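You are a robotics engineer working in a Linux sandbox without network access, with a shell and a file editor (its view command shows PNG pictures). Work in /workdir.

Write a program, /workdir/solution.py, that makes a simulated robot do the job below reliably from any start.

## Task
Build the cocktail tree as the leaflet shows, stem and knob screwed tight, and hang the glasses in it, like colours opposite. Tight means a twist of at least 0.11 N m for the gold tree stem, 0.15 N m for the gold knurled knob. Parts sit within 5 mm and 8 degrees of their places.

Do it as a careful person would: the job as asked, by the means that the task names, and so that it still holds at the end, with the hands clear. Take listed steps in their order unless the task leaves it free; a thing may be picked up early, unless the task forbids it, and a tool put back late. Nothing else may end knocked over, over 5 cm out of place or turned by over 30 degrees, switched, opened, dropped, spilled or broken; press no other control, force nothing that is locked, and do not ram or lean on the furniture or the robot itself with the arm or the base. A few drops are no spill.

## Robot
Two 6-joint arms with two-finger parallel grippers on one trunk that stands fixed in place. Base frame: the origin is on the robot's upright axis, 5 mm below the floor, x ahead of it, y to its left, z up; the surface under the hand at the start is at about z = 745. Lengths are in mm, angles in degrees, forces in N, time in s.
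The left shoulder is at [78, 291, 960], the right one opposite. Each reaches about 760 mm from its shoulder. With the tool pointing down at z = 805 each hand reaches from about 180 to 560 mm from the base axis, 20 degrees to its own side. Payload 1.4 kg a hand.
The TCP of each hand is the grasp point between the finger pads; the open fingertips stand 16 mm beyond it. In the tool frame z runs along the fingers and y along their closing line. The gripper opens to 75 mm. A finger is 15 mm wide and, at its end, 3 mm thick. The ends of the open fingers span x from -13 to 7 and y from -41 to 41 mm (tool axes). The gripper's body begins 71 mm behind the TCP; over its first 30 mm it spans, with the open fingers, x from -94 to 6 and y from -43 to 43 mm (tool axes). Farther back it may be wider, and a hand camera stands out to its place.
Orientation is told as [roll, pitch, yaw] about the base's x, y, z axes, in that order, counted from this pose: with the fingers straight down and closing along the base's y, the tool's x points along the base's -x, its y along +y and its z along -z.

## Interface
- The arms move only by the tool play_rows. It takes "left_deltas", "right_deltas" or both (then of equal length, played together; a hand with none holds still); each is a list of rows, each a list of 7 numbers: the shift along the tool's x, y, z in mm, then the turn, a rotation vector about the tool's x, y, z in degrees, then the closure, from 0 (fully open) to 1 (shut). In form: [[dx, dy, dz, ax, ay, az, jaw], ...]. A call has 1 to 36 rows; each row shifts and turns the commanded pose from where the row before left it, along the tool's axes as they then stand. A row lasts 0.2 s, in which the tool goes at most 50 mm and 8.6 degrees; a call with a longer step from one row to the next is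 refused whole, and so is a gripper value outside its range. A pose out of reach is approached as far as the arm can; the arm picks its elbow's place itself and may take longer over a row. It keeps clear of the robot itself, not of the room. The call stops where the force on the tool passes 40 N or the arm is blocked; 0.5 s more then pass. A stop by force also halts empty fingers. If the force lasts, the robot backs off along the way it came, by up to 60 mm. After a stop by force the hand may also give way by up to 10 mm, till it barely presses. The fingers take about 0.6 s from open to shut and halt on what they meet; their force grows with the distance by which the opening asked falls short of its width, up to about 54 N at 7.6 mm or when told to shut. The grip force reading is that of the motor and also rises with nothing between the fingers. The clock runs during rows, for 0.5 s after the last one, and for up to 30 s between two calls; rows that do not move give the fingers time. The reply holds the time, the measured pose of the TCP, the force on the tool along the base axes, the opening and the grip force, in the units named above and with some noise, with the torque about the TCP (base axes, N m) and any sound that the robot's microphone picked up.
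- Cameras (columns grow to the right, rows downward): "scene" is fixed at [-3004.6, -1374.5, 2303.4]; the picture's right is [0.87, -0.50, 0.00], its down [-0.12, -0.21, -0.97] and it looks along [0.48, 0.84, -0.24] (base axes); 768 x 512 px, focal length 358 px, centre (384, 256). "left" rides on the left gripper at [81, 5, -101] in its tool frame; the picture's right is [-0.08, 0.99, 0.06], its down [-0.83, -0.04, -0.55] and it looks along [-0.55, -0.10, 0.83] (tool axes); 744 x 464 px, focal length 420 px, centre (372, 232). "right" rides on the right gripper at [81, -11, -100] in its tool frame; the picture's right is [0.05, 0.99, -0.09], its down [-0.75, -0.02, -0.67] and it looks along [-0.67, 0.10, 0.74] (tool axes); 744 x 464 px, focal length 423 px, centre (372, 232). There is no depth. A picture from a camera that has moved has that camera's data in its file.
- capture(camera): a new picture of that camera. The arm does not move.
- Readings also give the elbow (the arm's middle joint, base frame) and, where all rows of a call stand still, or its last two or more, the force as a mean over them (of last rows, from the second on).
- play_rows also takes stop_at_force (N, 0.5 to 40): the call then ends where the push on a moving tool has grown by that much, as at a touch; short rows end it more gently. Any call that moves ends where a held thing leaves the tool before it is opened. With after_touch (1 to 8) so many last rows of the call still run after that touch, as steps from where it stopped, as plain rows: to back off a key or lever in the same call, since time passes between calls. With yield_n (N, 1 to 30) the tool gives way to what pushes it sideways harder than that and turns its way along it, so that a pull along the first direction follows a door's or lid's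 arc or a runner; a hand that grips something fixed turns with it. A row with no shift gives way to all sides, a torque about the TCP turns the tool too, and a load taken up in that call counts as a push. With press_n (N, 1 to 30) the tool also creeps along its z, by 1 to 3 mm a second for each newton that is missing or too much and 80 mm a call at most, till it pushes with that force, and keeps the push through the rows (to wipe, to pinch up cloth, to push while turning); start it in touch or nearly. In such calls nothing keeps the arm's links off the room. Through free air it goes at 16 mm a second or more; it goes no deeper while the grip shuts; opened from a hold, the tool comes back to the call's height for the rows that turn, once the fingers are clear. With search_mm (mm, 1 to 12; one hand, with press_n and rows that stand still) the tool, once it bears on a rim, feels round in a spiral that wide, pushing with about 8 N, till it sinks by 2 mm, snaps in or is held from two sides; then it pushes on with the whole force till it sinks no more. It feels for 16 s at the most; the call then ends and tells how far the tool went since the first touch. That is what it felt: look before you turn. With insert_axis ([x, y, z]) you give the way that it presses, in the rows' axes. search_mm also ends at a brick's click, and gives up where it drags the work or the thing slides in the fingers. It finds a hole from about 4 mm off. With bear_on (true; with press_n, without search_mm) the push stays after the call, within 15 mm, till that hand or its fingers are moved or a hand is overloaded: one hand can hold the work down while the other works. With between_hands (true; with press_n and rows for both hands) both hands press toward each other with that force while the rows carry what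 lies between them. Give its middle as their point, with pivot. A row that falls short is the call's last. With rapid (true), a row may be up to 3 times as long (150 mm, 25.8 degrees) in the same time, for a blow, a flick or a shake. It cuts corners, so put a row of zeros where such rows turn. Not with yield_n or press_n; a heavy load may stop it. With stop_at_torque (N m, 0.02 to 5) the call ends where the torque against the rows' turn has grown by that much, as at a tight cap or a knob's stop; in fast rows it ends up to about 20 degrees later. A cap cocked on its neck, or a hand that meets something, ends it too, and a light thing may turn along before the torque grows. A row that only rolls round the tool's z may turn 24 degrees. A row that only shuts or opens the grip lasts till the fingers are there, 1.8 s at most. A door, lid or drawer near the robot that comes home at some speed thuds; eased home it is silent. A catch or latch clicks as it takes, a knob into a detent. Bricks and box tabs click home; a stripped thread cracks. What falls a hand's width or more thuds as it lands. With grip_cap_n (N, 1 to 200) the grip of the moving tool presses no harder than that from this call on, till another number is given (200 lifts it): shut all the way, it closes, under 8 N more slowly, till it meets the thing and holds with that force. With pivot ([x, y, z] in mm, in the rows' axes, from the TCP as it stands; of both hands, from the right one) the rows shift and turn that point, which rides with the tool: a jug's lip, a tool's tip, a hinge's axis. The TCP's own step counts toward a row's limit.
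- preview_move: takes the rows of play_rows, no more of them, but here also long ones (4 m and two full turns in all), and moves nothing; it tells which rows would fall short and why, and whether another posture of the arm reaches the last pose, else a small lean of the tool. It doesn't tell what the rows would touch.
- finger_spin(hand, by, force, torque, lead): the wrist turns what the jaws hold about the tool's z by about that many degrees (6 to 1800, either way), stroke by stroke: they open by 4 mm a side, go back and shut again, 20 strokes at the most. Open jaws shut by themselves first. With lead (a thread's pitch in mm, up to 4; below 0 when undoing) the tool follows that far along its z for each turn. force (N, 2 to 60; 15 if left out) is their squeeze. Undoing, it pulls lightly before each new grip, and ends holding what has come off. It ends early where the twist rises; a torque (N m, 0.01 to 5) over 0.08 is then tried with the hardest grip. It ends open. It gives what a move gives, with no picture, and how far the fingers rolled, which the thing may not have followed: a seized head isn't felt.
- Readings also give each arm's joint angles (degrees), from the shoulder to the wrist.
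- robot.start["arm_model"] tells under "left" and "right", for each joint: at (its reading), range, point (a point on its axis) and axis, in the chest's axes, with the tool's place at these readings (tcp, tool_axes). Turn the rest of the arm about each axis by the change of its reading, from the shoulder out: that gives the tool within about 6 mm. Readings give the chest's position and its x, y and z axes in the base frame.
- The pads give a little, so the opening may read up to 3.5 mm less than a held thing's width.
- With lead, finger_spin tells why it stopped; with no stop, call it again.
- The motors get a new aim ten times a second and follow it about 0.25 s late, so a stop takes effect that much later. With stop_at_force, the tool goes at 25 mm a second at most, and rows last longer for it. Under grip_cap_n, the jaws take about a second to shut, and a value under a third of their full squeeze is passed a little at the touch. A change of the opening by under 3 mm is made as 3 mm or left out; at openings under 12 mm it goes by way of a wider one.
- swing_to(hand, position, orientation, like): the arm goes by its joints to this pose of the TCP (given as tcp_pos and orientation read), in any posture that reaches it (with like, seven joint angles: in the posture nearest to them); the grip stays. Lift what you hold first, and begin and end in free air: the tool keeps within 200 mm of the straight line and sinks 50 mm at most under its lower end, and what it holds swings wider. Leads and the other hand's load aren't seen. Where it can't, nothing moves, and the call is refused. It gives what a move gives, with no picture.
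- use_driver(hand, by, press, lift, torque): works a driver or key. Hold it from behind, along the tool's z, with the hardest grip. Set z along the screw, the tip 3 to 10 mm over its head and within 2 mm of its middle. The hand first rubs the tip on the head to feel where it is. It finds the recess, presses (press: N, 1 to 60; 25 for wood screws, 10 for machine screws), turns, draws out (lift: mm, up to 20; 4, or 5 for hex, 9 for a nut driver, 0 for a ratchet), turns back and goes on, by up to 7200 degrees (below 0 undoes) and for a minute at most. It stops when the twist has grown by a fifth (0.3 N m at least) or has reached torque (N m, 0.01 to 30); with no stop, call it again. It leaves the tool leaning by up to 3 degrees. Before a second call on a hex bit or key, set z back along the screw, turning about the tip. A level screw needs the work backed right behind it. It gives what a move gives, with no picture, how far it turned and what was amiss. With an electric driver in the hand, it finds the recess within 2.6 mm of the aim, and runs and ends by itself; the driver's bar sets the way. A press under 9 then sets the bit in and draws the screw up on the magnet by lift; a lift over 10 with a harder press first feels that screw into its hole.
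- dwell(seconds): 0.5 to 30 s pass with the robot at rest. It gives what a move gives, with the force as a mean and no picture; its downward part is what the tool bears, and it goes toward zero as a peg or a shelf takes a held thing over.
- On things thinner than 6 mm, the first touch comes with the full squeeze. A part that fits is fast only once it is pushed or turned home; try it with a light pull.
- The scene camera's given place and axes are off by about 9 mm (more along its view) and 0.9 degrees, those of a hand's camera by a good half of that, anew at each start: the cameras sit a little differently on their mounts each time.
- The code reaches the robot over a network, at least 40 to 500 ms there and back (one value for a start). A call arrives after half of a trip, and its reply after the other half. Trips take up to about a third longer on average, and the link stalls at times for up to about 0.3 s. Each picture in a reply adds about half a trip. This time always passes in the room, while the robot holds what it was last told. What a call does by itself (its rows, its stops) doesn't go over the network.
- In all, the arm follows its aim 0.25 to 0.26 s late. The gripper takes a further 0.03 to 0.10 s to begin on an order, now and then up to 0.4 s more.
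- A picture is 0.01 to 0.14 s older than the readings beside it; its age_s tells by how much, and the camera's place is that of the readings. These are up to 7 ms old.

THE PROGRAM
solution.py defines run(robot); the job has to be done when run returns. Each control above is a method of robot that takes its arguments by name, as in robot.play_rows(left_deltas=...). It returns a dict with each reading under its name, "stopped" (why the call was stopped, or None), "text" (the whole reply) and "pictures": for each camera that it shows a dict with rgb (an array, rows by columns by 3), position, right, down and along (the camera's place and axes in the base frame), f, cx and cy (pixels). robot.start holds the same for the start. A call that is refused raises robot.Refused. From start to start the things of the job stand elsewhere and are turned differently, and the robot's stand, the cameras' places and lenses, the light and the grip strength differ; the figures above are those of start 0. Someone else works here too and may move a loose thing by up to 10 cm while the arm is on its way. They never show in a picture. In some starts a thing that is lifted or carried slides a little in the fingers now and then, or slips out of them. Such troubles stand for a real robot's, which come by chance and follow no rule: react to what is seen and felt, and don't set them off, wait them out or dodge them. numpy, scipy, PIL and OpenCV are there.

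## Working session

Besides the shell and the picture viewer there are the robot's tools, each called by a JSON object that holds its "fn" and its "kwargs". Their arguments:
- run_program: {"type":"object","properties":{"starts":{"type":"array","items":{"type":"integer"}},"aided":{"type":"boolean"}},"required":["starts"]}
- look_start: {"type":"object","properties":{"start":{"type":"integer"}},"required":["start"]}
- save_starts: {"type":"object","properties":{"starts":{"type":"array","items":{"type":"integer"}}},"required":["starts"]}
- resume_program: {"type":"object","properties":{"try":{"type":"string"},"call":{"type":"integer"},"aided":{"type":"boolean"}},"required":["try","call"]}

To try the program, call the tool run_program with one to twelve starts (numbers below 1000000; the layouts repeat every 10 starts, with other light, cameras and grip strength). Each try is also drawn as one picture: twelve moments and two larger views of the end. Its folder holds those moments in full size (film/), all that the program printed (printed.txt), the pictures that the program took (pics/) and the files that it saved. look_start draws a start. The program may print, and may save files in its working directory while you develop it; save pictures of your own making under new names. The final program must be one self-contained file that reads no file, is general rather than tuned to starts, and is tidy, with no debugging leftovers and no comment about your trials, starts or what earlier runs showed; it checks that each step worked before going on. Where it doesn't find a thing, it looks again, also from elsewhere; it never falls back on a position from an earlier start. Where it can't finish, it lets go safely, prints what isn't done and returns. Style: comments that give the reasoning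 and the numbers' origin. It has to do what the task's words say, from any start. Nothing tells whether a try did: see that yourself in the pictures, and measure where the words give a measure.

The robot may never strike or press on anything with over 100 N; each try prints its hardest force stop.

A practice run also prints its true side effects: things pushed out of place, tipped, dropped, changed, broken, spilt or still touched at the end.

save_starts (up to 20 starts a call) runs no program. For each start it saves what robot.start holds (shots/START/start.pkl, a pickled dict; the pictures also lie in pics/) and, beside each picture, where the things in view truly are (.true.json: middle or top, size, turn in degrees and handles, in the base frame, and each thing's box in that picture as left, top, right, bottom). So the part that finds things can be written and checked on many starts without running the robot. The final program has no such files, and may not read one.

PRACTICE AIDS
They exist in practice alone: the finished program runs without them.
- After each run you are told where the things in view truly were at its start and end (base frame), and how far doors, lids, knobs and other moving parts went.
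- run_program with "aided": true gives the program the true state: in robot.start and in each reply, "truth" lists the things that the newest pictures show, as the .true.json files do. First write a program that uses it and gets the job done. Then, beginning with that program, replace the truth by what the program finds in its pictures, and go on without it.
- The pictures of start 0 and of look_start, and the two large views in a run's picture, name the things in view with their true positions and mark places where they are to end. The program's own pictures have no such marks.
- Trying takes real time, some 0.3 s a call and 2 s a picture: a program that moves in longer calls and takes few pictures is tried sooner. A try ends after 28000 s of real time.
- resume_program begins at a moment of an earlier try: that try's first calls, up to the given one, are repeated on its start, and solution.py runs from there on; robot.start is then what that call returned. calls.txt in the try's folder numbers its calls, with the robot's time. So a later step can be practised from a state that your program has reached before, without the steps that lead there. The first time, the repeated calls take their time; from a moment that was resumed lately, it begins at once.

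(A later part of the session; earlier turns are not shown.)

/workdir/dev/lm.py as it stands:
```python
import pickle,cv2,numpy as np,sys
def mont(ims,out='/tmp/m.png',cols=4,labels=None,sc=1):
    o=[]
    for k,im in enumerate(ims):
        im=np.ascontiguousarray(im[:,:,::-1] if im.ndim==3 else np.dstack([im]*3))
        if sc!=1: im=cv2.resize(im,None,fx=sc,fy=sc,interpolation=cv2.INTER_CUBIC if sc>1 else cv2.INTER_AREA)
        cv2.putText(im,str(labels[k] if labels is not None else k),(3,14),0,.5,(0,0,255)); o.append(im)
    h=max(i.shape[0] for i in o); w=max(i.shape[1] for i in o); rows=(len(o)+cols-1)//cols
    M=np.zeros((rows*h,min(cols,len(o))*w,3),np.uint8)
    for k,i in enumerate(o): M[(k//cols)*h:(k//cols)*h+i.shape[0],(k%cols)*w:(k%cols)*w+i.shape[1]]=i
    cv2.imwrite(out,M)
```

View /workdir/runs/019_start0/film.png

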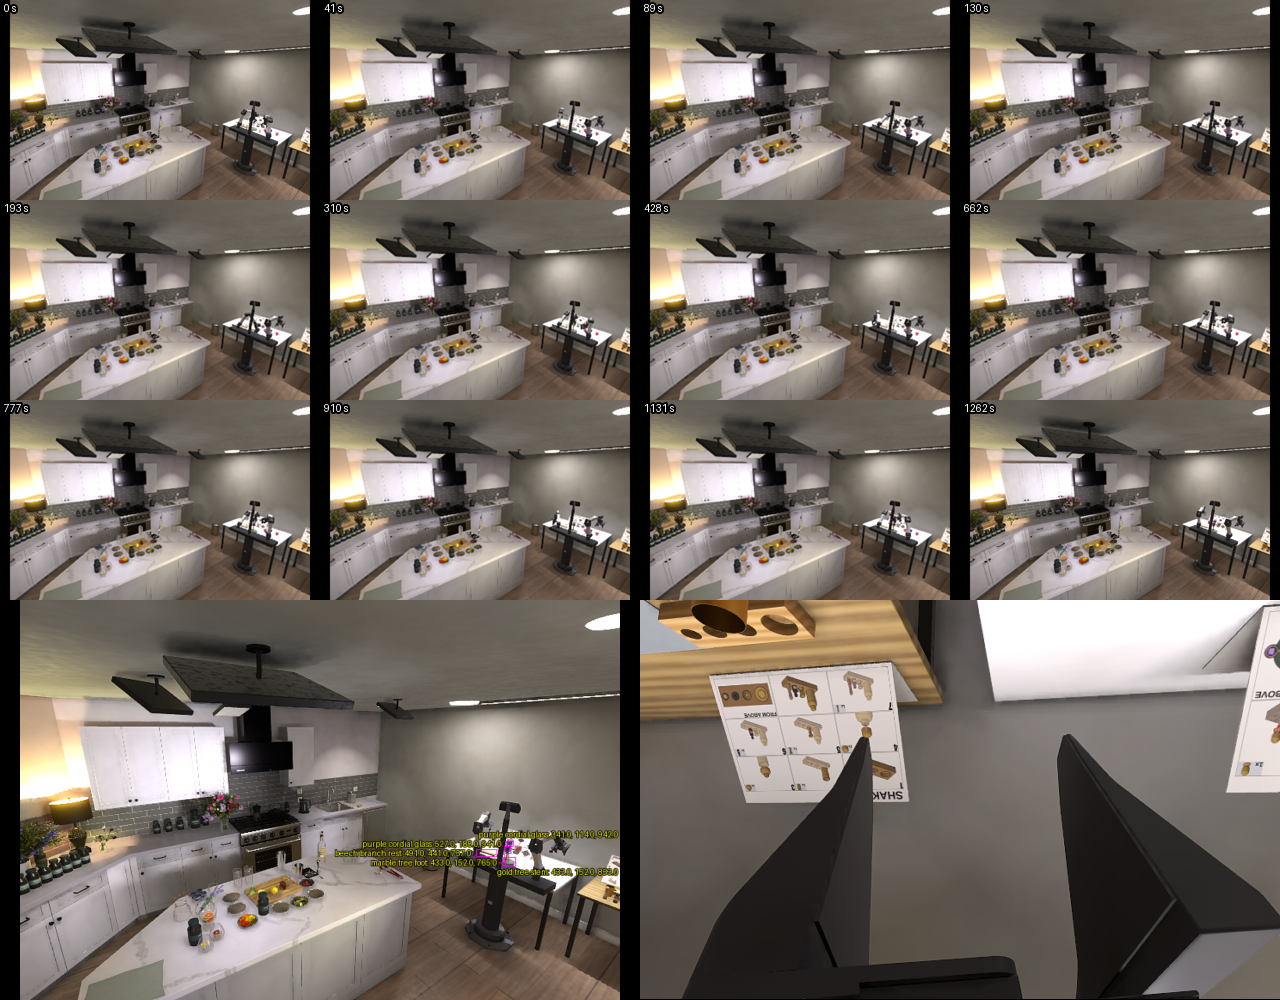

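```bash
cd /workdir/runs; for s in 0 44 6 34 9; do echo == $s; grep "## press\|TROUBLE" 019_start$s/dev.txt | cut -c1-130 | sed 's/## press //; s/  */ /g' | head -24; done
```

```text
== 0
[176 258] ('stem', 0) [-0.5 0.1 12.8 -0.2 -0.2] -> [ 0.8 -2.1 5.3 -0.5 0.2] True
[298 447] ('hub', 0) [-0.7 0.1 39.3 -0.4 0.1] -> [-0.2 -0.5 0.1 -0.4 0.1] True
[338 502] ('knob', 0) [-0.2 -0.1 10.8 -0.3 -0.3] -> [ 0.3 0.1 6.3 -0.6 -0.2] False
[347 510] ('knob', 0) [-0.4 0.2 12. 0.2 0.7] -> [ 0.4 -0.6 5.7 -0.5 1.2] False
[351 514] ('knob', 0) [ 0.4 -0.3 11.1 -0.6 -0. ] -> [ 0.6 -0.8 5.7 -0.9 0.1] False
[356 520] ('knob', 0) [ 0.5 0.2 13.4 -1. 0. ] -> [ 1.2 -0.4 5.7 -1.1 0.3] False
[364 527] ('knob', 0) [-1.6 -0.2 13.3 0.1 0.4] -> [ 0.4 -1. 6.1 -0.5 0.7] False
[370 533] ('knob', 0) [ 0.7 -1.2 13.3 -0.6 -0.2] -> [ 1. -0.8 5.6 -0.6 -0.3] False
[386 546] ('knob', 0) [-1.5 2.9 9.7 -0.4 -0.4] -> [-1.1 3. 9.4 -1.6 -0.1] False
[396 555] ('knob', 0) [-1.4 -2.7 12.3 -0.7 0.2] -> [-1.1 -1.9 9.5 -1.7 0.5] False
[397 557] ## TROUBLE the knob does not go onto its seat ['screw:2149', 'insert:2060']
[412 574] ('knob', 0) [ 0.5 -0.3 12.2 -0.3 -0.4] -> [-0. -1.2 5.7 -1. 0.1] False
[417 579] ('knob', 0) [-0.4 -0.6 11.7 0. -0. ] -> [ 0.5 -1.1 5.2 -0.4 0.1] True
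[575 820] ## TROUBLE the left arm was stopped on its way: stopped in row 6 (left hand): the held thing left the tool; the commande
[625 888] ('branch', 0) [-0.1 0.3 22.2 -0. -0.3] -> [ 0.1 0.4 0.4 -0.2 -0.3] True
[668 945] ('branch', 3) [-0.1 0.4 21.9 -0.3 0.4] -> [-0. -0.1 0.2 -0.5 0.1] True
[686 969] ## TROUBLE the right arm was stopped on its way: stopped in row 1 (right hand): the held thing left the tool; the comman
[738 1040] ('branch', 1) [ 0.2 0. 24.2 0.5 0.2] -> [-0.4 -0.9 19.9 1. 0.8] False
[747 1049] ('branch', 1) [-0.2 -0. 23.7 0.7 0.3] -> [-0.6 1.1 0.5 0.7 0.3] True
[780 1091] ('branch', 2) [ 0.3 0.1 23.2 0.3 -0.1] -> [-0.4 -0.5 0.3 0.5 -0.8] True
[809 1131] ('glass', 0) [-0.6 -0. 28.3 0.3 -0. ] -> [ 1.4 -1.4 -2.9 -0.3 0.3] True
[841 1171] ('glass', 3) [-1.1 0.2 30.3 0. 0.3] -> [-0.3 1.9 -2.4 -0.2 0.4] True
[868 1210] ('glass', 1) [ 0.7 -0.7 27.6 -0.3 -0.3] -> [ 1.5 -1.6 -1.4 -0.4 -0. ] True
[896 1250] ('glass', 2) [-1.5 1.1 28.5 -0.6 -0.6] -> [-1.5 0.9 -1.7 0. -0.1] True
== 44
[66 110] ('stem', 0) [-0.8 -0. 13. 0.4 -0.5] -> [ 0.6 0.1 5.6 -0. -0.4] True
[185 301] ('hub', 0) [ 0. 0. 37. 0.6 -0.4] -> [-0.7 -0.3 0.6 0.6 -0.4] True
[225 358] ('knob', 0) [-0. -0.5 12.1 -0.1 0. ] -> [ 0.5 -0.5 5.8 -0.4 0.2] False
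[234 366] ('knob', 0) [-0.1 0.2 12.6 -0.8 0.6] -> [ 1.5 -0.6 6.2 -1.7 0.8] False
[239 371] ('knob', 0) [-0.3 -0.5 11.4 -0.5 -0.3] -> [ 0.4 -0.6 6.2 -1.2 -0.1] False
[247 379] ('knob', 0) [ 0.3 1.1 12.9 -0.1 0.6] -> [ 1. 0.2 6.1 -0.6 0.7] False
[253 385] ('knob', 0) [-1.7 -0. 13.1 0. 0.3] -> [ 0.5 -0.7 5.8 -0.7 0.5] False
[261 392] ('knob', 0) [ 1.4 -0.5 11.2 -0.3 0. ] -> [ 0.1 -1. 6.4 -0.4 0.1] False
[269 399] ('knob', 0) [-0.1 2.8 12.7 0. 0.5] -> [ 0.5 2.8 10.1 -1. 0.8] False
[278 407] ('knob', 0) [-1.5 -2.4 12.6 -0.4 0.2] -> [-0.2 -1.3 6.2 -1.2 0. ] False
[279 409] ## TROUBLE the knob does not go onto its seat ['screw:2149', 'insert:2060']
[295 429] ('knob', 0) [ 0.3 -0.9 12.7 0.2 0.5] -> [ 0.5 -0.7 9.2 -0.6 0.8] False
[300 434] ('knob', 0) [-0.3 -0.4 11.8 -0.5 1.4] -> [ 0.8 -0.5 5.3 -1.1 1.6] True
[462 683] ('branch', 0) [-0.4 -0.5 23.1 -0.1 -0.6] -> [ 0. 0.2 0.1 -0.2 -0.6] True
[505 746] ('branch', 3) [ 0.4 0.3 23.4 -0.3 0.6] -> [-0.4 0.2 -0.4 -0. 0.7] True
[552 808] ('branch', 1) [-0.5 0. 24.2 0.1 0.2] -> [ 0.1 -0.1 -0.3 0.1 0.5] True
[579 849] ('branch', 2) [-0.4 -0. 24.3 -0.6 0.5] -> [ 0.5 1. 0.2 -0.5 0.3] True
[604 884] ('glass', 0) [ 0.6 -0.7 29.2 0.2 -0.5] -> [ 1.5 -0.8 -2. 0.4 -0.5] True
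[626 915] ('glass', 3) [-0.2 0.4 28.7 0.3 0. ] -> [-0.2 2. -2.1 0.3 -0.6] True
[647 950] ('glass', 1) [-1.4 0.6 29.3 0.1 -0.5] -> [-1.3 -0.2 -3.3 0. -0.3] True
[671 985] ('glass', 2) [-0.4 0.1 28.5 0.6 0.4] -> [-1. -0.5 -1.2 0.4 0.3] True
== 6
[56 99] ('stem', 0) [ 0.1 -0.6 13.1 0.4 -1. ] -> [-0.8 0.4 5.4 0.5 -0.9] True
[171 298] ('hub', 0) [-0.8 0.6 37.9 0.5 -0.1] -> [0.1 0. 0.3 0.5 0. ] True
[209 363] ('knob', 0) [ 0.3 0.3 11.7 -0.1 -0.4] -> [ 0.4 -1.1 6. -0.7 -0.2] False
[217 372] ('knob', 0) [ 0.1 0.4 12.2 -0.4 -0.9] -> [ 0.3 -0.5 6.1 -1.3 -0.8] False
[230 386] ('knob', 0) [ 0.2 -0.8 10.3 0.2 -0.5] -> [ 0.5 -0.9 5.5 -0.4 -0.3] False
[238 395] ('knob', 0) [ 0. 1.1 12.9 -0.1 0. ] -> [ 0.5 0.2 5.6 -0.4 0.5] False
[251 410] ('knob', 0) [-3.7 0.4 10.8 0.2 0.4] -> [-1.2 -0.3 9.9 -0.9 0.5] False
[258 418] ('knob', 0) [ 2.2 -1.4 11.2 -0.2 0.5] -> [ 2.9 -1. 10.1 -0.8 0.4] False
[275 436] ('knob', 0) [-0.1 2.5 11.3 0.5 0.5] -> [ 0.1 2.6 9.7 -0.8 0.5] False
[289 451] ('knob', 0) [-1.8 -3. 13.4 0.4 0.8] -> [-2.5 -3.5 9.9 -0.6 0.8] False
[290 453] ## TROUBLE the knob does not go onto its seat ['screw:2149', 'insert:2060']
[300 469] ('knob', 0) [ 0. -0.2 13.4 0.4 0.3] -> [ 0. -0.1 5.7 0.2 0.4] False
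[307 477] ('knob', 0) [-0.7 0.3 11.3 -0.1 -0.4] -> [ 0.2 -0. 5.6 -0.6 -0.3] False
[311 482] ('knob', 0) [ 0.3 -0.4 10.8 -0.3 -0.8] -> [ 0.4 0.1 5.5 -0.6 -0.9] False
[319 491] ('knob', 0) [ 0.3 1.3 12.6 -0.3 -0.6] -> [ 0.7 -0.5 5.9 -0.8 -0.3] False
[324 497] ('knob', 0) [-1.8 -0.3 11.9 0.1 -0.4] -> [-2.1 -0. 9.4 -0.9 -0.4] False
[332 506] ('knob', 0) [ 1.6 -1.2 10.8 -0.4 -0.5] -> [ 0.9 -1.8 6.2 -0.7 -0.4] False
[347 523] ('knob', 0) [-0.5 2.4 10.6 -0.1 0.1] -> [-0.9 3.7 5.5 -0.5 -0.1] False
[355 532] ('knob', 0) [-1.2 -2. 11. 0.3 -0.5] -> [-0.6 -1.9 10.2 -0.9 -0.5] False
[356 534] ## TROUBLE the knob does not go onto its seat ['screw:2149', 'insert:2060']
[366 550] ('knob', 0) [-0.2 0.2 12.5 0.7 -0.7] -> [ 1.4 -0.3 10.2 -0.3 -0.4] False
[372 558] ('knob', 0) [ 0. -0.2 11.2 0.4 -0.6] -> [ 0.1 -0.6 10.5 -0.8 -0.2] False
[376 563] ('knob', 0) [-0.2 -0.4 11.3 -0.1 0.2] -> [ 0.7 -0.6 10.2 -0.7 0.1] False
[382 570] ('knob', 0) [ 1.5 0.9 12.1 0.2 0.2] -> [ 2.1 -0.6 10.3 -0.4 0.7] False
== 34
[70 136] ('stem', 0) [-0.1 -0.1 14.5 0.2 -0.6] -> [ 0.1 0.3 5.7 -0.1 -0.7] True
[185 339] ('hub', 0) [-0.4 0.2 37.4 0.4 -0.3] -> [-0.1 0.2 0.7 0.3 -0.1] True
[228 406] ('knob', 0) [ 0.3 0.4 11. -0.2 -0.5] -> [ 0.4 -0.9 5.8 -0.6 0.1] False
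[236 415] ('knob', 0) [-0.2 0.7 11.1 0.2 -0.1] -> [ 1.4 0.7 5.7 -0.6 0. ] False
[242 423] ('knob', 0) [-0.4 -0.5 11.6 0.3 -0.2] -> [ 1.2 -0.3 5.6 -0.4 -0.1] False
[249 431] ('knob', 0) [ 0.1 1. 12.2 0.4 -0.2] -> [ 0.9 0.3 5.6 -0.3 0.2] False
[260 443] ('knob', 0) [-1.7 -0.7 10.7 0.5 0.1] -> [-2.1 -0.6 9.3 -0.6 0.4] False
[266 450] ('knob', 0) [ 1.9 -1.7 12.7 -0.3 0.1] -> [ 0.7 -0.9 6.2 -0.3 0.2] False
[272 458] ('knob', 0) [-1. 2.9 11.1 0.3 -0.2] -> [ 0.6 0.1 5.9 -0.6 0.5] False
[279 466] ('knob', 0) [-1.9 -2.3 13.5 0.5 0.2] -> [-2.3 -2.3 8.9 -0.1 0.4] False
[280 468] ## TROUBLE the knob does not go onto its seat ['screw:2149', 'insert:2060']
[291 485] ('knob', 0) [ 0.3 -0.1 11.1 0.1 -0.1] -> [-0.1 -0.9 5.8 0.2 0.2] False
[297 492] ('knob', 0) [-0. 0.2 11.3 0.8 0.5] -> [ 0.6 -1.1 6.1 -0. 0.9] False
[302 498] ('knob', 0) [ 0.3 -0.9 12.7 0.4 -0. ] -> [-0.1 -1.3 6.1 -0. 0.2] False
[310 507] ('knob', 0) [ 0.8 1.2 12.9 0.6 0.3] -> [ 1.3 1.1 9.7 -0.2 0.5] False
[322 519] ('knob', 0) [-2. 0.3 12.8 0.3 0.1] -> [-2.8 -0.8 9.9 -0.6 0.2] False
[329 527] ('knob', 0) [ 1. -1.5 12.4 0.3 0.4] -> [ 0.2 -1.3 6.2 0.2 0.4] False
[338 537] ('knob', 0) [-0.9 1.9 11.5 -0.7 -0.7] -> [-0.2 2.1 9.8 -1.8 -0.4] False
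[352 552] ('knob', 0) [-1.2 -2.6 12.1 -0.1 -1. ] -> [-0.4 -1.9 6.3 -0.9 -1. ] False
[353 554] ## TROUBLE the knob does not go onto its seat ['screw:2149', 'insert:2060']
[363 569] ('knob', 0) [-0.7 -0.3 10.5 -1.3 0.9] -> [ 0.6 -1.7 6.1 -1.8 1.3] False
[375 581] ('knob', 0) [-0.1 0.1 11.1 0.1 1. ] -> [ 0.3 -0.6 6.2 -0.3 1.2] False
[387 594] ('knob', 0) [-0.1 -0.6 13. 0.4 0.1] -> [-0.4 -2.2 6.3 0.2 0.5] False
[394 602] ('knob', 0) [ 0.5 1. 11.2 0.8 0.4] -> [ 0.3 -0.6 5.9 0.3 0.8] False
== 9
[140 217] ('stem', 0) [-0.6 0.4 13.6 0.3 0.2] -> [-1.3 -1.2 5.1 0. 0.4] True
[152 242] ## TROUBLE the stem does not sit in its place ['screw:2173', 'verify:2103']
[164 260] ## TROUBLE the left arm was stopped on its way: stopped in row 6 (left hand): the held thing left the tool; the commande
[200 305] ('stem', 0) [-0.5 0.6 14.8 0.3 -0.1] -> [-0.9 0.7 4.7 0.1 0.1] True
[292 451] ## TROUBLE the stem does not sit in its place ['screw:2173', 'verify:2103']
```

```bash
cd /workdir/runs; cat > ../dev/lg.sh <<'EOF'
# lg.sh RUN from to [grep]
awk -v a=$2 -v b=$3 '{n=substr($1,2)+0} n>=a && n<=b' /workdir/runs/$1/dev.txt | grep -E "${4:-.}" | sed 's/  */ /g; s/\[ /[/g; s/ \]/]/g; s/-\?0\. /0 /g' | cut -c1-${W:-200}
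EOF
bash ../dev/lg.sh 019_start9 138 153; echo; bash ../dev/lg.sh 019_start9 200 292 | grep -o " t [-0-9.]* w [0-9.]*\|PIC.*" | sed 's/ t //; s/ w /:/' | tr '\n' ' '
```

```text
[138 213] PIC 38 r 0.4s 10 
[139 215] l 1 [0.9 -0.9 0.3 0 0 -0.] 1.0 -> [371.9 86.8 895.9] [3.2 1.4 52.4] F [2.5 -0.1 -0.8] t -0.02 w 34.8 49.7 
[140 217] l 5 [0.1 -0.6 14.6 0 0 0.] 1.0 -> [370.6 85.7 887.3] [2.8 1.4 52.4] F [1.9 1. 2.2] t -0.01 w 34.8 50.2 
[140 217] ## press ('stem', 0) [-0.6 0.4 13.6 0.3 0.2] -> [-1.3 -1.2 5.1 0 0.4] True
[141 223] l 27 [-7.4 -9.4 -7.4 -1. 1.4 175.1] 1.0 -> [381.6 93.8 888.] [-6.5 -1. -121.1] F [-2.1 -0.1 -0.1] t 0.06 w 34.8 50.0 
[142 224] l 1 [0 0 0 0 0 0.] 0.33 -> [386.7 89.2 890.3] [-5.1 -1.2 -122.] F [0.6 -0.2 0.2] t 0.0 w 49.9 0.4 
[143 227] l 13 [0 -6.4 -3.8 0.5 0.1 -180.] 0.33 {'rapid': True} -> [406.6 97.1 895.8] [1.6 -2.4 57.8] F [-1.3 5. 0.9] t -0.18 w 49.6 0.0 
[144 231] l 2 [0 0 0 0 0 0.] 1.0 {'grip_cap_n': 18} -> [396. 83.1 896.8] [1.7 1.7 57.9] F [0.2 0.3 0.] t 0.02 w 0.0 17.8 
[145 232] l 1 [0 0 0 0 0 0.] 0.33 -> [413.7 70.9 899.7] [-3.2 1.6 58.4] F [4. -1.5 -0.2] t -0.02 w 49.9 0.0 
[146 233] l 4 [-0.2 6.2 -37.1 0 0 0.] 0.33 -> [402.9 76.8 928.] [-0.6 1.8 58.1] F [5.2 -3.2 -3.5] t 0.0 w 50.2 0.0 
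[147 233] PIC 39 l 0.4s 10 stem[4. 3.2 4.1 0.3 -0.4 -0.] s0.79/0.67; foot[3.9 3. 0 0 0 0.] s0.97/0.45
[147 233] >> verify 
[147 233] >> look_anew stem[384.7 84.9 844.9]
[148 237] l 11 [-145. 216. -208.8 14.7 -35.4 43.5] 0.33 -> [311.9 360.2 1110.1] [-1.5 -38.6 18.1] F [-0.4 0.4 0.7] t 0.02 w 50.5 0.2 
[149 238] r 5 [-109.5 40.6 39. 12.7 6.8 14.7] 0.0 -> [372.3 8.5 929.5] [1. -39.7 89.3] F [3. 0.6 0.] t 0.01 w 74.8 0.0 
[150 238] PIC 40 r 0.9s 9 stem[-3.9 -6.2 2.2 0.4 0.3 0.] s0.86/0.66
[150 238] >> look_anew stem[381.3 78.2 847.1]
[151 242] r 8 [-1.1 60.3 -1.7 22.8 -0.2 32.8] 0.0 -> [314.1 24.7 933.1] [2.7 -38.9 48.4] F [1.7 0.9 0.1] t 0.08 w 74.8 0.2 
[152 242] PIC 41 r 0.4s 9 
[152 242] ## TROUBLE the stem does not sit in its place ['screw:2173', 'verify:2103']
[152 242] CHECKPOINT 
[152 242] >> fetch stem[381.4 80.9 846.] 
[152 242] >> pick left stem[381.4 80.9 846.] 
[153 246] r 13 [16.7 -391.4 -248.5 43. -1.9 48.6] 0.0 -> [303.8 -363.6 1105.] [0.2 -39.7 -14.9] F [-1.3 2.1 -4.2] t -0.06 w 74.8 0.0 

0.02:34.8 0.05:34.8 0.04:49.9 -0.06:49.9 0.0:35.1 0.05:35.1 0.06:35.1 0.02:35.1 0.08:35.1 0.06:35.1 0.1:35.1 0.06:35.1 0.08:35.1 0.06:35.1 0.02:49.9 -0.06:49.9 -0.03:35.1 0.06:35.1 0.03:35.1 0.07:35.1 0.02:35.1 0.05:35.1 0.09:35.1 0.06:35.1 0.08:35.1 0.11:35.1 0.01:49.9 -0.07:49.9 0.0:35.1 0.07:35.1 0.09:35.1 0.09:35.1 0.06:35.1 0.06:35.1 0.09:35.1 0.01:35.1 0.09:35.1 0.09:35.1 0.03:49.9 -0.09:49.9 -0.01:35.1 0.08:35.1 0.09:35.1 0.03:35.1 0.02:35.1 0.06:35.1 0.1:35.1 0.08:35.1 0.08:35.1 0.03:35.1 0.04:49.9 -0.04:49.9 0.03:35.1 0.07:35.1 0.04:35.1 0.08:35.1 0.07:35.1 0.04:35.1 0.1:35.1 0.04:35.1 0.08:35.1 0.08:35.1 0.05:49.9 -0.03:49.9 -0.02:35.1 0.04:35.1 0.1:35.1 0.12:35.1 0.05:35.1 0.05:35.1 0.01:35.1 0.09:35.1 0.03:35.1 0.05:35.1 0.04:49.9 -0.08:49.9 0.05:35.1 0.07:35.1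 0.07:35.1 0.03:35.1 0.09:35.1 0.3:35.1 0.28:35.1 0.24:35.1 0.03:35.1 0.07:49.9 -0.06:49.9 PIC 55 l 0.2s 4 foot[-0.8 3.9 -1.8 0.2 0.1 -0.] s1.00/0.42 0.02:49.9 0.0:74.8 PIC 56 r 0.9s 8  0.03:74.8 PIC 57 r 0.9s 9 bran[62.1 74.5 -15.8 -110.3 69.9 -123.8] s0.91/0.65 
```

```bash
cd /workdir/runs; bash ../dev/lg.sh 019_start7 0 100 "PIC|>>|##"
```

```text
[0 0] PIC 1 l 2.6s 4 NEW purp[496.1 -146.4 780.5]; NEW hub[514.8 49.9 756.5]; NEW bran[560.6 401.5 748.9]; NEW bran[499.8 216. 748.7]
[0 0] PIC 2 r 2.5s 7 purp[7.5 2.6 0.1 0 0 0.] s0.83/0.83; hub[5.9 2.5 -0.1 0 0 0.5] s1.00/0.28; bran[3.1 3.6 0 0 0 0.6] unseen; bran[4.1 2.6 0.1 -0.1 0 0.2] s0.81/0.81; NEW purp[619.5 -129.7 780.4]; N
[3 11] PIC 3 l 0.9s 2 bran[-5.6 0.4 0 0 0 0.6] s0.96/0.72; bran[-4.1 -0.3 0 0 0 0.7] unseen; NEW bran[771.7 238.5 748.6]
[6 18] PIC 4 r 0.5s 9 purp[7.3 2.9 0.1 0 0 -0.] s0.96/0.89; hub[4.1 3.3 -0.2 0.1 0 0.9] s0.95/0.28; bran[-1.3 4.9 0 0 0 1.] unseen; bran m1; purp[7. 4.8 0 0 0 -0.] s0.86/0.81; stem[10.2 3.8 0 -0.3 0.2
[8 22] PIC 5 r 0.8s 5 
[10 25] PIC 6 r 0.2s 2 
[10 25] >> look_anew pink glass[570 -360.2 779.8]
[12 30] PIC 7 r 0.2s 4 
[12 30] >> look_anew branch[770.5 243.2 748.2]
[15 37] PIC 8 l 0.2s 2 
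[17 42] PIC 9 l 0.1s 0 
[20 49] PIC 10 r 0.2s 2 
[23 55] PIC 11 l 0.3s 6 
[26 60] PIC 12 r 0.3s 7 
[29 66] PIC 13 l 1.0s 8 NEW bran[1012.8 -103. 738.9]
[29 66] >> look_anew branch[1012.8 -103. 738.9]
[29 66] >> look_anew branch[1012.8 -103. 738.9]
[29 66] >> look_anew branch[1012.8 -103. 738.9]
[29 66] >> look_anew branch[1012.8 -103. 738.9]
[32 74] PIC 14 r 1.5s 10 
[32 74] >> look_anew branch[1012.7 -103.5 739.]
[32 74] >> look_anew branch[1012.7 -103.5 739.]
[32 74] >> look_anew branch[1012.7 -103.5 739.]
[32 74] >> look_anew branch[1012.7 -103.5 739.]
[34 79] PIC 15 r 0.2s 2 
[34 79] >> look_anew branch[1012.8 -103.2 738.8]
[34 79] >> look_anew branch[1012.8 -103.2 738.8]
[34 79] >> look_anew branch[1012.8 -103.2 738.8]
[34 79] >> look_anew branch[1012.8 -103.2 738.8]
[36 84] PIC 16 r 0.3s 7 
[36 84] >> look_anew branch[1013.1 -102.8 738.7]
[36 84] >> look_anew branch[1013.1 -102.8 738.7]
[36 84] >> look_anew branch[1013.1 -102.8 738.7]
[36 84] >> look_anew branch[1013.1 -102.8 738.7]
[39 91] PIC 17 l 0.7s 3 NEW rest[668.1 378.8 748.3]
[39 91] >> look_anew branch rest[668.1 378.8 748.3]
[41 94] PIC 18 l 1.6s 6 rest[6. 11.4 5.2 -4.2 -12.4 -2.] s0.97/0.96; NEW bran[993. -153.9 741.2]; NEW knob[862.3 471. 752.2]
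[41 94] >> look_anew branch[993. -153.9 741.2]
[41 94] >> look_anew branch[993. -153.9 741.2]
[41 94] >> look_anew branch[993. -153.9 741.2]
[44 102] PIC 19 r 0.2s 1 
[44 102] >> look_anew branch[993.1 -153.8 741.4]
[44 102] >> look_anew branch[993.1 -153.8 741.4]
[44 102] >> look_anew branch[993.1 -153.8 741.4]
[44 102] >> look_anew branch[993.1 -153.8 741.4]
[47 108] PIC 20 l 0.9s 7 
[47 108] >> look_anew branch[993.2 -153.7 741.7]
[47 108] >> look_anew branch[993.2 -153.7 741.7]
[47 108] >> look_anew branch[993.2 -153.7 741.7]
[47 108] >> look_anew branch[993.2 -153.7 741.7]
[50 116] PIC 21 r 2.2s 10 bran[-186.2 566.2 3.1 -0.2 -6.3 13.5] s0.93/0.78; bran[28.7 125.5 -4. 26.9 -4.1 66.3] s0.77/0.77
[50 116] >> set_aside branch[497.5 218.5 747.8]
[50 116] >> fetch branch[497.5 218.5 747.8] 
[50 116] >> pick left branch[497.5 218.5 747.8] 
[53 125] PIC 22 l 0.2s 2 bran m1
[55 127] PIC 23 l 0.3s 3 bran m2
[55 127] ## TROUBLE the branch is not where it was ['set_aside:1953', 'fetch:1820', 'pick:1737', 'approach:1726']
[55 127] >> set_aside branch[497. 218.9 748.3]
[55 127] >> fetch branch[497. 218.9 748.3] 
[55 127] >> pick left branch[497. 218.9 748.3] 
[57 134] PIC 24 l 0.1s 1 
[66 145] PIC 25 l 0.2s 0 HELD bran[0 0 0 0 0 0.] unseen
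[66 145] >> put_down left stop[455.1 603.2 763.6][0.1 -0.2 1.] 
[68 149] PIC 26 l 0.2s 1 HELD bran[1. -0.2 0 -0.1 0.4 -0.6] s0.84/0.25
[73 156] PIC 27 l 0.2s 1 
[73 156] >> set_aside hub[519. 53.5 756.1]
[73 156] >> fetch hub[519. 53.5 756.1] 
[73 156] >> pick left hub[519. 53.5 756.1] 
[75 161] PIC 28 l 0.3s 5 
[81 169] PIC 29 l 0.2s 4 HELD hub[0.2 -0.1 0.2 0.4 -0.1 0.3] s0.61/0.48
[81 169] >> put_down left stop[400 -100 743.4][0 0 1.] 
[83 174] PIC 30 l 0.2s 3 HELD hub[0.2 0.1 0 -0.2 0.2 -0.2] s0.94/0.74
[91 184] PIC 31 l 0.2s 3 
[91 184] >> set_aside knob[726.6 44.3 755.]
[91 184] >> fetch knob[726.6 44.3 755.] 
[91 184] >> make_way knob[726.6 44.3 755.]
[91 184] >> draw_nearer knob[726.6 44.3 755.]
[91 184] ## TROUBLE the knob is out of reach ['draw_nearer:1846', 'plan_hook:1613']
[91 184] >> set_aside knob[726.6 44.3 755.]
[91 184] >> fetch knob[726.6 44.3 755.] 
[91 184] >> make_way knob[726.6 44.3 755.]
[91 184] >> draw_nearer knob[726.6 44.3 755.]
[91 184] ## TROUBLE the knob is out of reach ['draw_nearer:1846', 'plan_hook:1613']
[91 184] ## END 0 pics 31 cpu 26
```

```bash
cd /workdir/runs; bash ../dev/lg.sh 019_start9 200 217 | cut -c1-140;  bash ../dev/lg.sh 019_start9 280 292 | cut -c1-140; sed -n 141,146p 019_start9/calls.txt | cut -c1-250
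```

```text
[200 305] l 6 [-0.7 -0.5 15.8 0 0 0.] 1.0 -> [362.7 87.7 899.4] [7.3 -0.5 49.1] F [0.7 -1.1 -17.8] t 0.02 w 34.8 49.9 
[200 305] ## press ('stem', 0) [-0.5 0.6 14.8 0.3 -0.1] -> [-0.9 0.7 4.7 0.1 0.1] True
[201 311] l 26 [-13.4 10.6 46.7 -2.6 -1.8 174.3] 1.0 -> [365.9 94.3 890.9] [-4.7 0.7 -124.4] F [-0.2 -1.3 -1.3] t 0.05 w 34.8 49.6 
[202 312] l 1 [0 0 0 0 0 0.] 0.33 -> [366.4 93.1 894.1] [-4.2 0.6 -124.9] F [3.4 -3.3 0.] t 0.04 w 49.9 0.0 
[203 315] l 13 [0 -6.4 -0.9 0.5 0.1 -180.] 0.33 {'rapid': True} -> [362.8 88.1 895.4] [4.2 0.3 54.] F [3.5 -2.3 -0.3] t -0.06 w 49.9 0.0 
[204 317] l 2 [0 0 0 0 0 0.] 1.0 {'grip_cap_n': 18} -> [360.9 89. 895.7] [4.7 0.4 54.3] F [1.3 -0.7 0.2] t 0.0 w 35.1 14.9 
[205 319] l 4 [-0.2 0.5 -0.9 0 0 20.] 1.0 -> [359.6 90.3 896.6] [4.6 2.2 34.8] F [-7.8 3.8 -1.5] t 0.05 w 35.1 15.4 
[206 320] l 4 [-0.3 0.6 -0.8 0 0 20.] 1.0 -> [360.3 90.8 897.8] [3.3 3.5 14.9] F [1.5 -1.2 -0.2] t 0.06 w 35.1 14.9 
[207 322] l 4 [-0.3 0.7 -0.6 -0.1 0 20.] 1.0 -> [360.5 91.9 898.4] [2.3 4.2 -5.] F [4.9 -3.3 0.3] t 0.02 w 35.1 14.4 
[208 323] l 4 [-0.3 0.8 -0.4 -0.1 0 20.] 1.0 -> [361.2 92.8 898.7] [1.1 4.8 -25.2] F [5.2 -3.4 0.6] t 0.08 w 35.1 14.7 
[209 324] l 4 [-0.2 0.8 -0.1 -0.1 0 20.] 1.0 -> [362. 94.6 898.5] [-0.7 5.2 -45.2] F [-7.4 4. -0.5] t 0.06 w 35.1 14.2 
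[210 326] l 4 [0 0.8 0.2 -0.1 0 20.] 1.0 -> [363.5 95.8 898.3] [-2.3 4.7 -64.9] F [-5.3 3.1 -0.4] t 0.1 w 35.1 15.2 
[211 327] l 4 [0 0.8 0.4 -0.1 0 20.] 1.0 -> [364.9 95.7 898.] [-3.5 3.7 -85.2] F [-2.2 1.4 0.9] t 0.06 w 35.1 14.7 
[212 329] l 4 [0.1 0.6 0.7 0 0 20.] 1.0 -> [364.8 94.4 897.4] [-4.2 1.9 -105.2] F [5.5 -4.4 0.6] t 0.08 w 35.1 15.0 
[213 330] l 4 [0 0.5 0.8 0 0 20.] 1.0 -> [366.1 94.3 896.5] [-4.5 0.6 -125.] F [3.9 -2.8 1.6] t 0.06 w 35.1 15.0 
[214 331] l 1 [0 0 0 0 0 0.] 0.33 -> [366.2 94.3 896.2] [-4.6 0.6 -125.4] F [1.3 -0.9 0.3] t 0.02 w 49.9 0.0 
[215 334] l 14 [0.1 -6.2 1.3 0.5 0.1 -180.] 0.33 {'rapid': True} -> [362.5 87.1 895.2] [4.4 0.3 54.] F [6.4 -3.2 -0.5] t -0.06 w 49.9 0.0 
[216 336] l 2 [0 0 0 0 0 0.] 1.0 {'grip_cap_n': 18} -> [360.8 89.8 895.] [5. 0.4 54.3] F [-5.2 2.2 1.4] t -0.03 w 35.1 15.1 
[217 338] l 4 [-0.2 0.5 -0.9 0 0 20.] 1.0 -> [359.9 90.4 895.9] [4.5 2. 34.6] F [-6.1 2.3 0.7] t 0.06 w 35.1 14.9 
[280 436] l 4 [-0.3 0.8 -0.4 -0.1 0 20.] 1.0 -> [364.2 92.6 894.9] [0.6 4.3 -24.9] F [0.9 -1.7 0.3] t 0.09 w 35.1 14.8 
[281 437] l 4 [-0.2 0.8 -0.1 -0.1 0 20.] 1.0 -> [364.4 92.1 895.] [-0.9 4. -43.9] F [4.7 -3.6 1.6] t 0.3 w 35.1 14.7 
[282 438] l 2 [0 0.1 0 0 0 2.] 1.0 -> [364.1 92.4 894.8] [-1. 4.3 -45.8] F [-4.1 1.5 -1.5] t 0.28 w 35.1 14.9 
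[283 439] l 2 [0 0.1 0 0 0 2.] 1.0 -> [364.1 92.6 894.7] [-1.2 4.2 -47.8] F [-0.8 0.5 -0.1] t 0.24 w 35.1 14.4 
[284 440] l 1 [1.6 1.4 1.5 0.3 0.3 -1.9] 1.0 -> [364.7 93.8 894.9] [-1.2 4.2 -47.4] F [-0.9 -0.7 0.] t 0.03 w 35.1 14.7 
[285 441] l 1 [0 0 0 0 0 0.] 0.33 -> [364.8 94.3 893.7] [-1.1 4.2 -47.4] F [1.3 -1.4 0.3] t 0.07 w 49.9 0.0 
[286 442] l 4 [2.1 -0.4 -37.6 0 0.1 -0.] 0.33 -> [366.4 94.6 927.3] [-1.1 4.5 -47.7] F [-1.5 1.3 -1.8] t -0.06 w 49.9 0.0 
[287 442] PIC 55 l 0.2s 4 foot[-0.8 3.9 -1.8 0.2 0.1 -0.] s1.00/0.42
[287 442] >> verify 
[287 442] >> look_anew stem[367.3 83.5 843.8]
[288 446] l 14 [120.1 221.8 -186.2 -19.9 -43.1 -59.2] 0.33 -> [303.4 367.6 1107.5] [0.6 -39.9 14.5] F [0.1 -0.7 -0.3] t 0.02 w 49.9 0.1 
[289 448] r 5 [-118.2 48.1 37.1 12.5 6.9 15.6] 0.0 -> [338.4 8.4 926.7] [2. -39.4 78.6] F [1.4 0 -0.3] t 0.0 w 74.8 0.0 
[290 448] PIC 56 r 0.9s 8 
[290 448] >> look_anew stem[367.3 83.1 842.5]
[291 451] r 8 [-2.4 59.2 6. 22.9 -0.4 33.] 0.0 -> [289.1 40.7 927.5] [3.6 -38.1 37.3] F [1.9 3.8 1.1] t 0.03 w 74.8 0.0 
[292 451] PIC 57 r 0.9s 9 bran[62.1 74.5 -15.8 -110.3 69.9 -123.8] s0.91/0.65
[292 451] ## TROUBLE the stem does not sit in its place ['screw:2173', 'verify:2103']
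[292 451] ## END 0 pics 57 cpu 44
141 222.6 s play_rows
142 223.6 s play_rows
143 226.8 s play_rows
144 230.6 s play_rows
145 231.8 s play_rows
146 233.2 s play_rows
```

```bash
cd /workdir/dev; cat ov.py crop.py; python3 ov.py 019_start9 39 40 55 56
```

```text
import sys,glob,cv2
from lm import mont
r=glob.glob(f'/workdir/runs/{sys.argv[1]}*')[0] if '_' not in sys.argv[1] else '/workdir/runs/'+sys.argv[1]; idx=sys.argv[2:]
n=len(idx); mont([cv2.imread(f'{r}/ov/{i}.jpg')[...,::-1] for i in idx],cols=3 if n>4 else 2,labels=idx,sc=.66 if n>4 else 1)
import sys,glob
from har import *
from lm import mont
def rundir(a): return glob.glob(f'/workdir/runs/{a}*')[0] if '_' not in a else '/workdir/runs/'+a
def getview(r,i):
    w,arm,d=load(f'{rundir(r)}/ov/{i}.pkl'); d['rgb']=cv2.imdecode(d['rgb'],1); w.white=w.white.astype(float); w.not_white=w.not_white.astype(float); return w,arm,d
if __name__=='__main__':
    # run kind z halfsize scale pics...
    r,name,z,hs,sc=sys.argv[1],sys.argv[2],float(sys.argv[3]),int(sys.argv[4]),float(sys.argv[5]); o=[]
    for i in sys.argv[6:]:
        raw=i.endswith('r'); w,arm,d=getview(r,i.rstrip('r')); v=w.see(arm,d)
        t=[t for t in w.things if t.kind.name==name][0] if name!='held' else [a.held for a in w.arms if a.held][0]
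        c=v.picture.project(apply(inv(arm.camera.T)@t.T,[0,0,z]))
        im=cv2.resize(d['rgb'],None,fx=sc,fy=sc,interpolation=2) if raw else overlay(S,v,sc)
        o.append(cv2.getRectSubPix(im,(int(2*hs*sc),)*2,tuple((c*sc).tolist())))
    mont(o,cols=min(4,int(1700/(2*hs*sc))),labels=sys.argv[6:])
```

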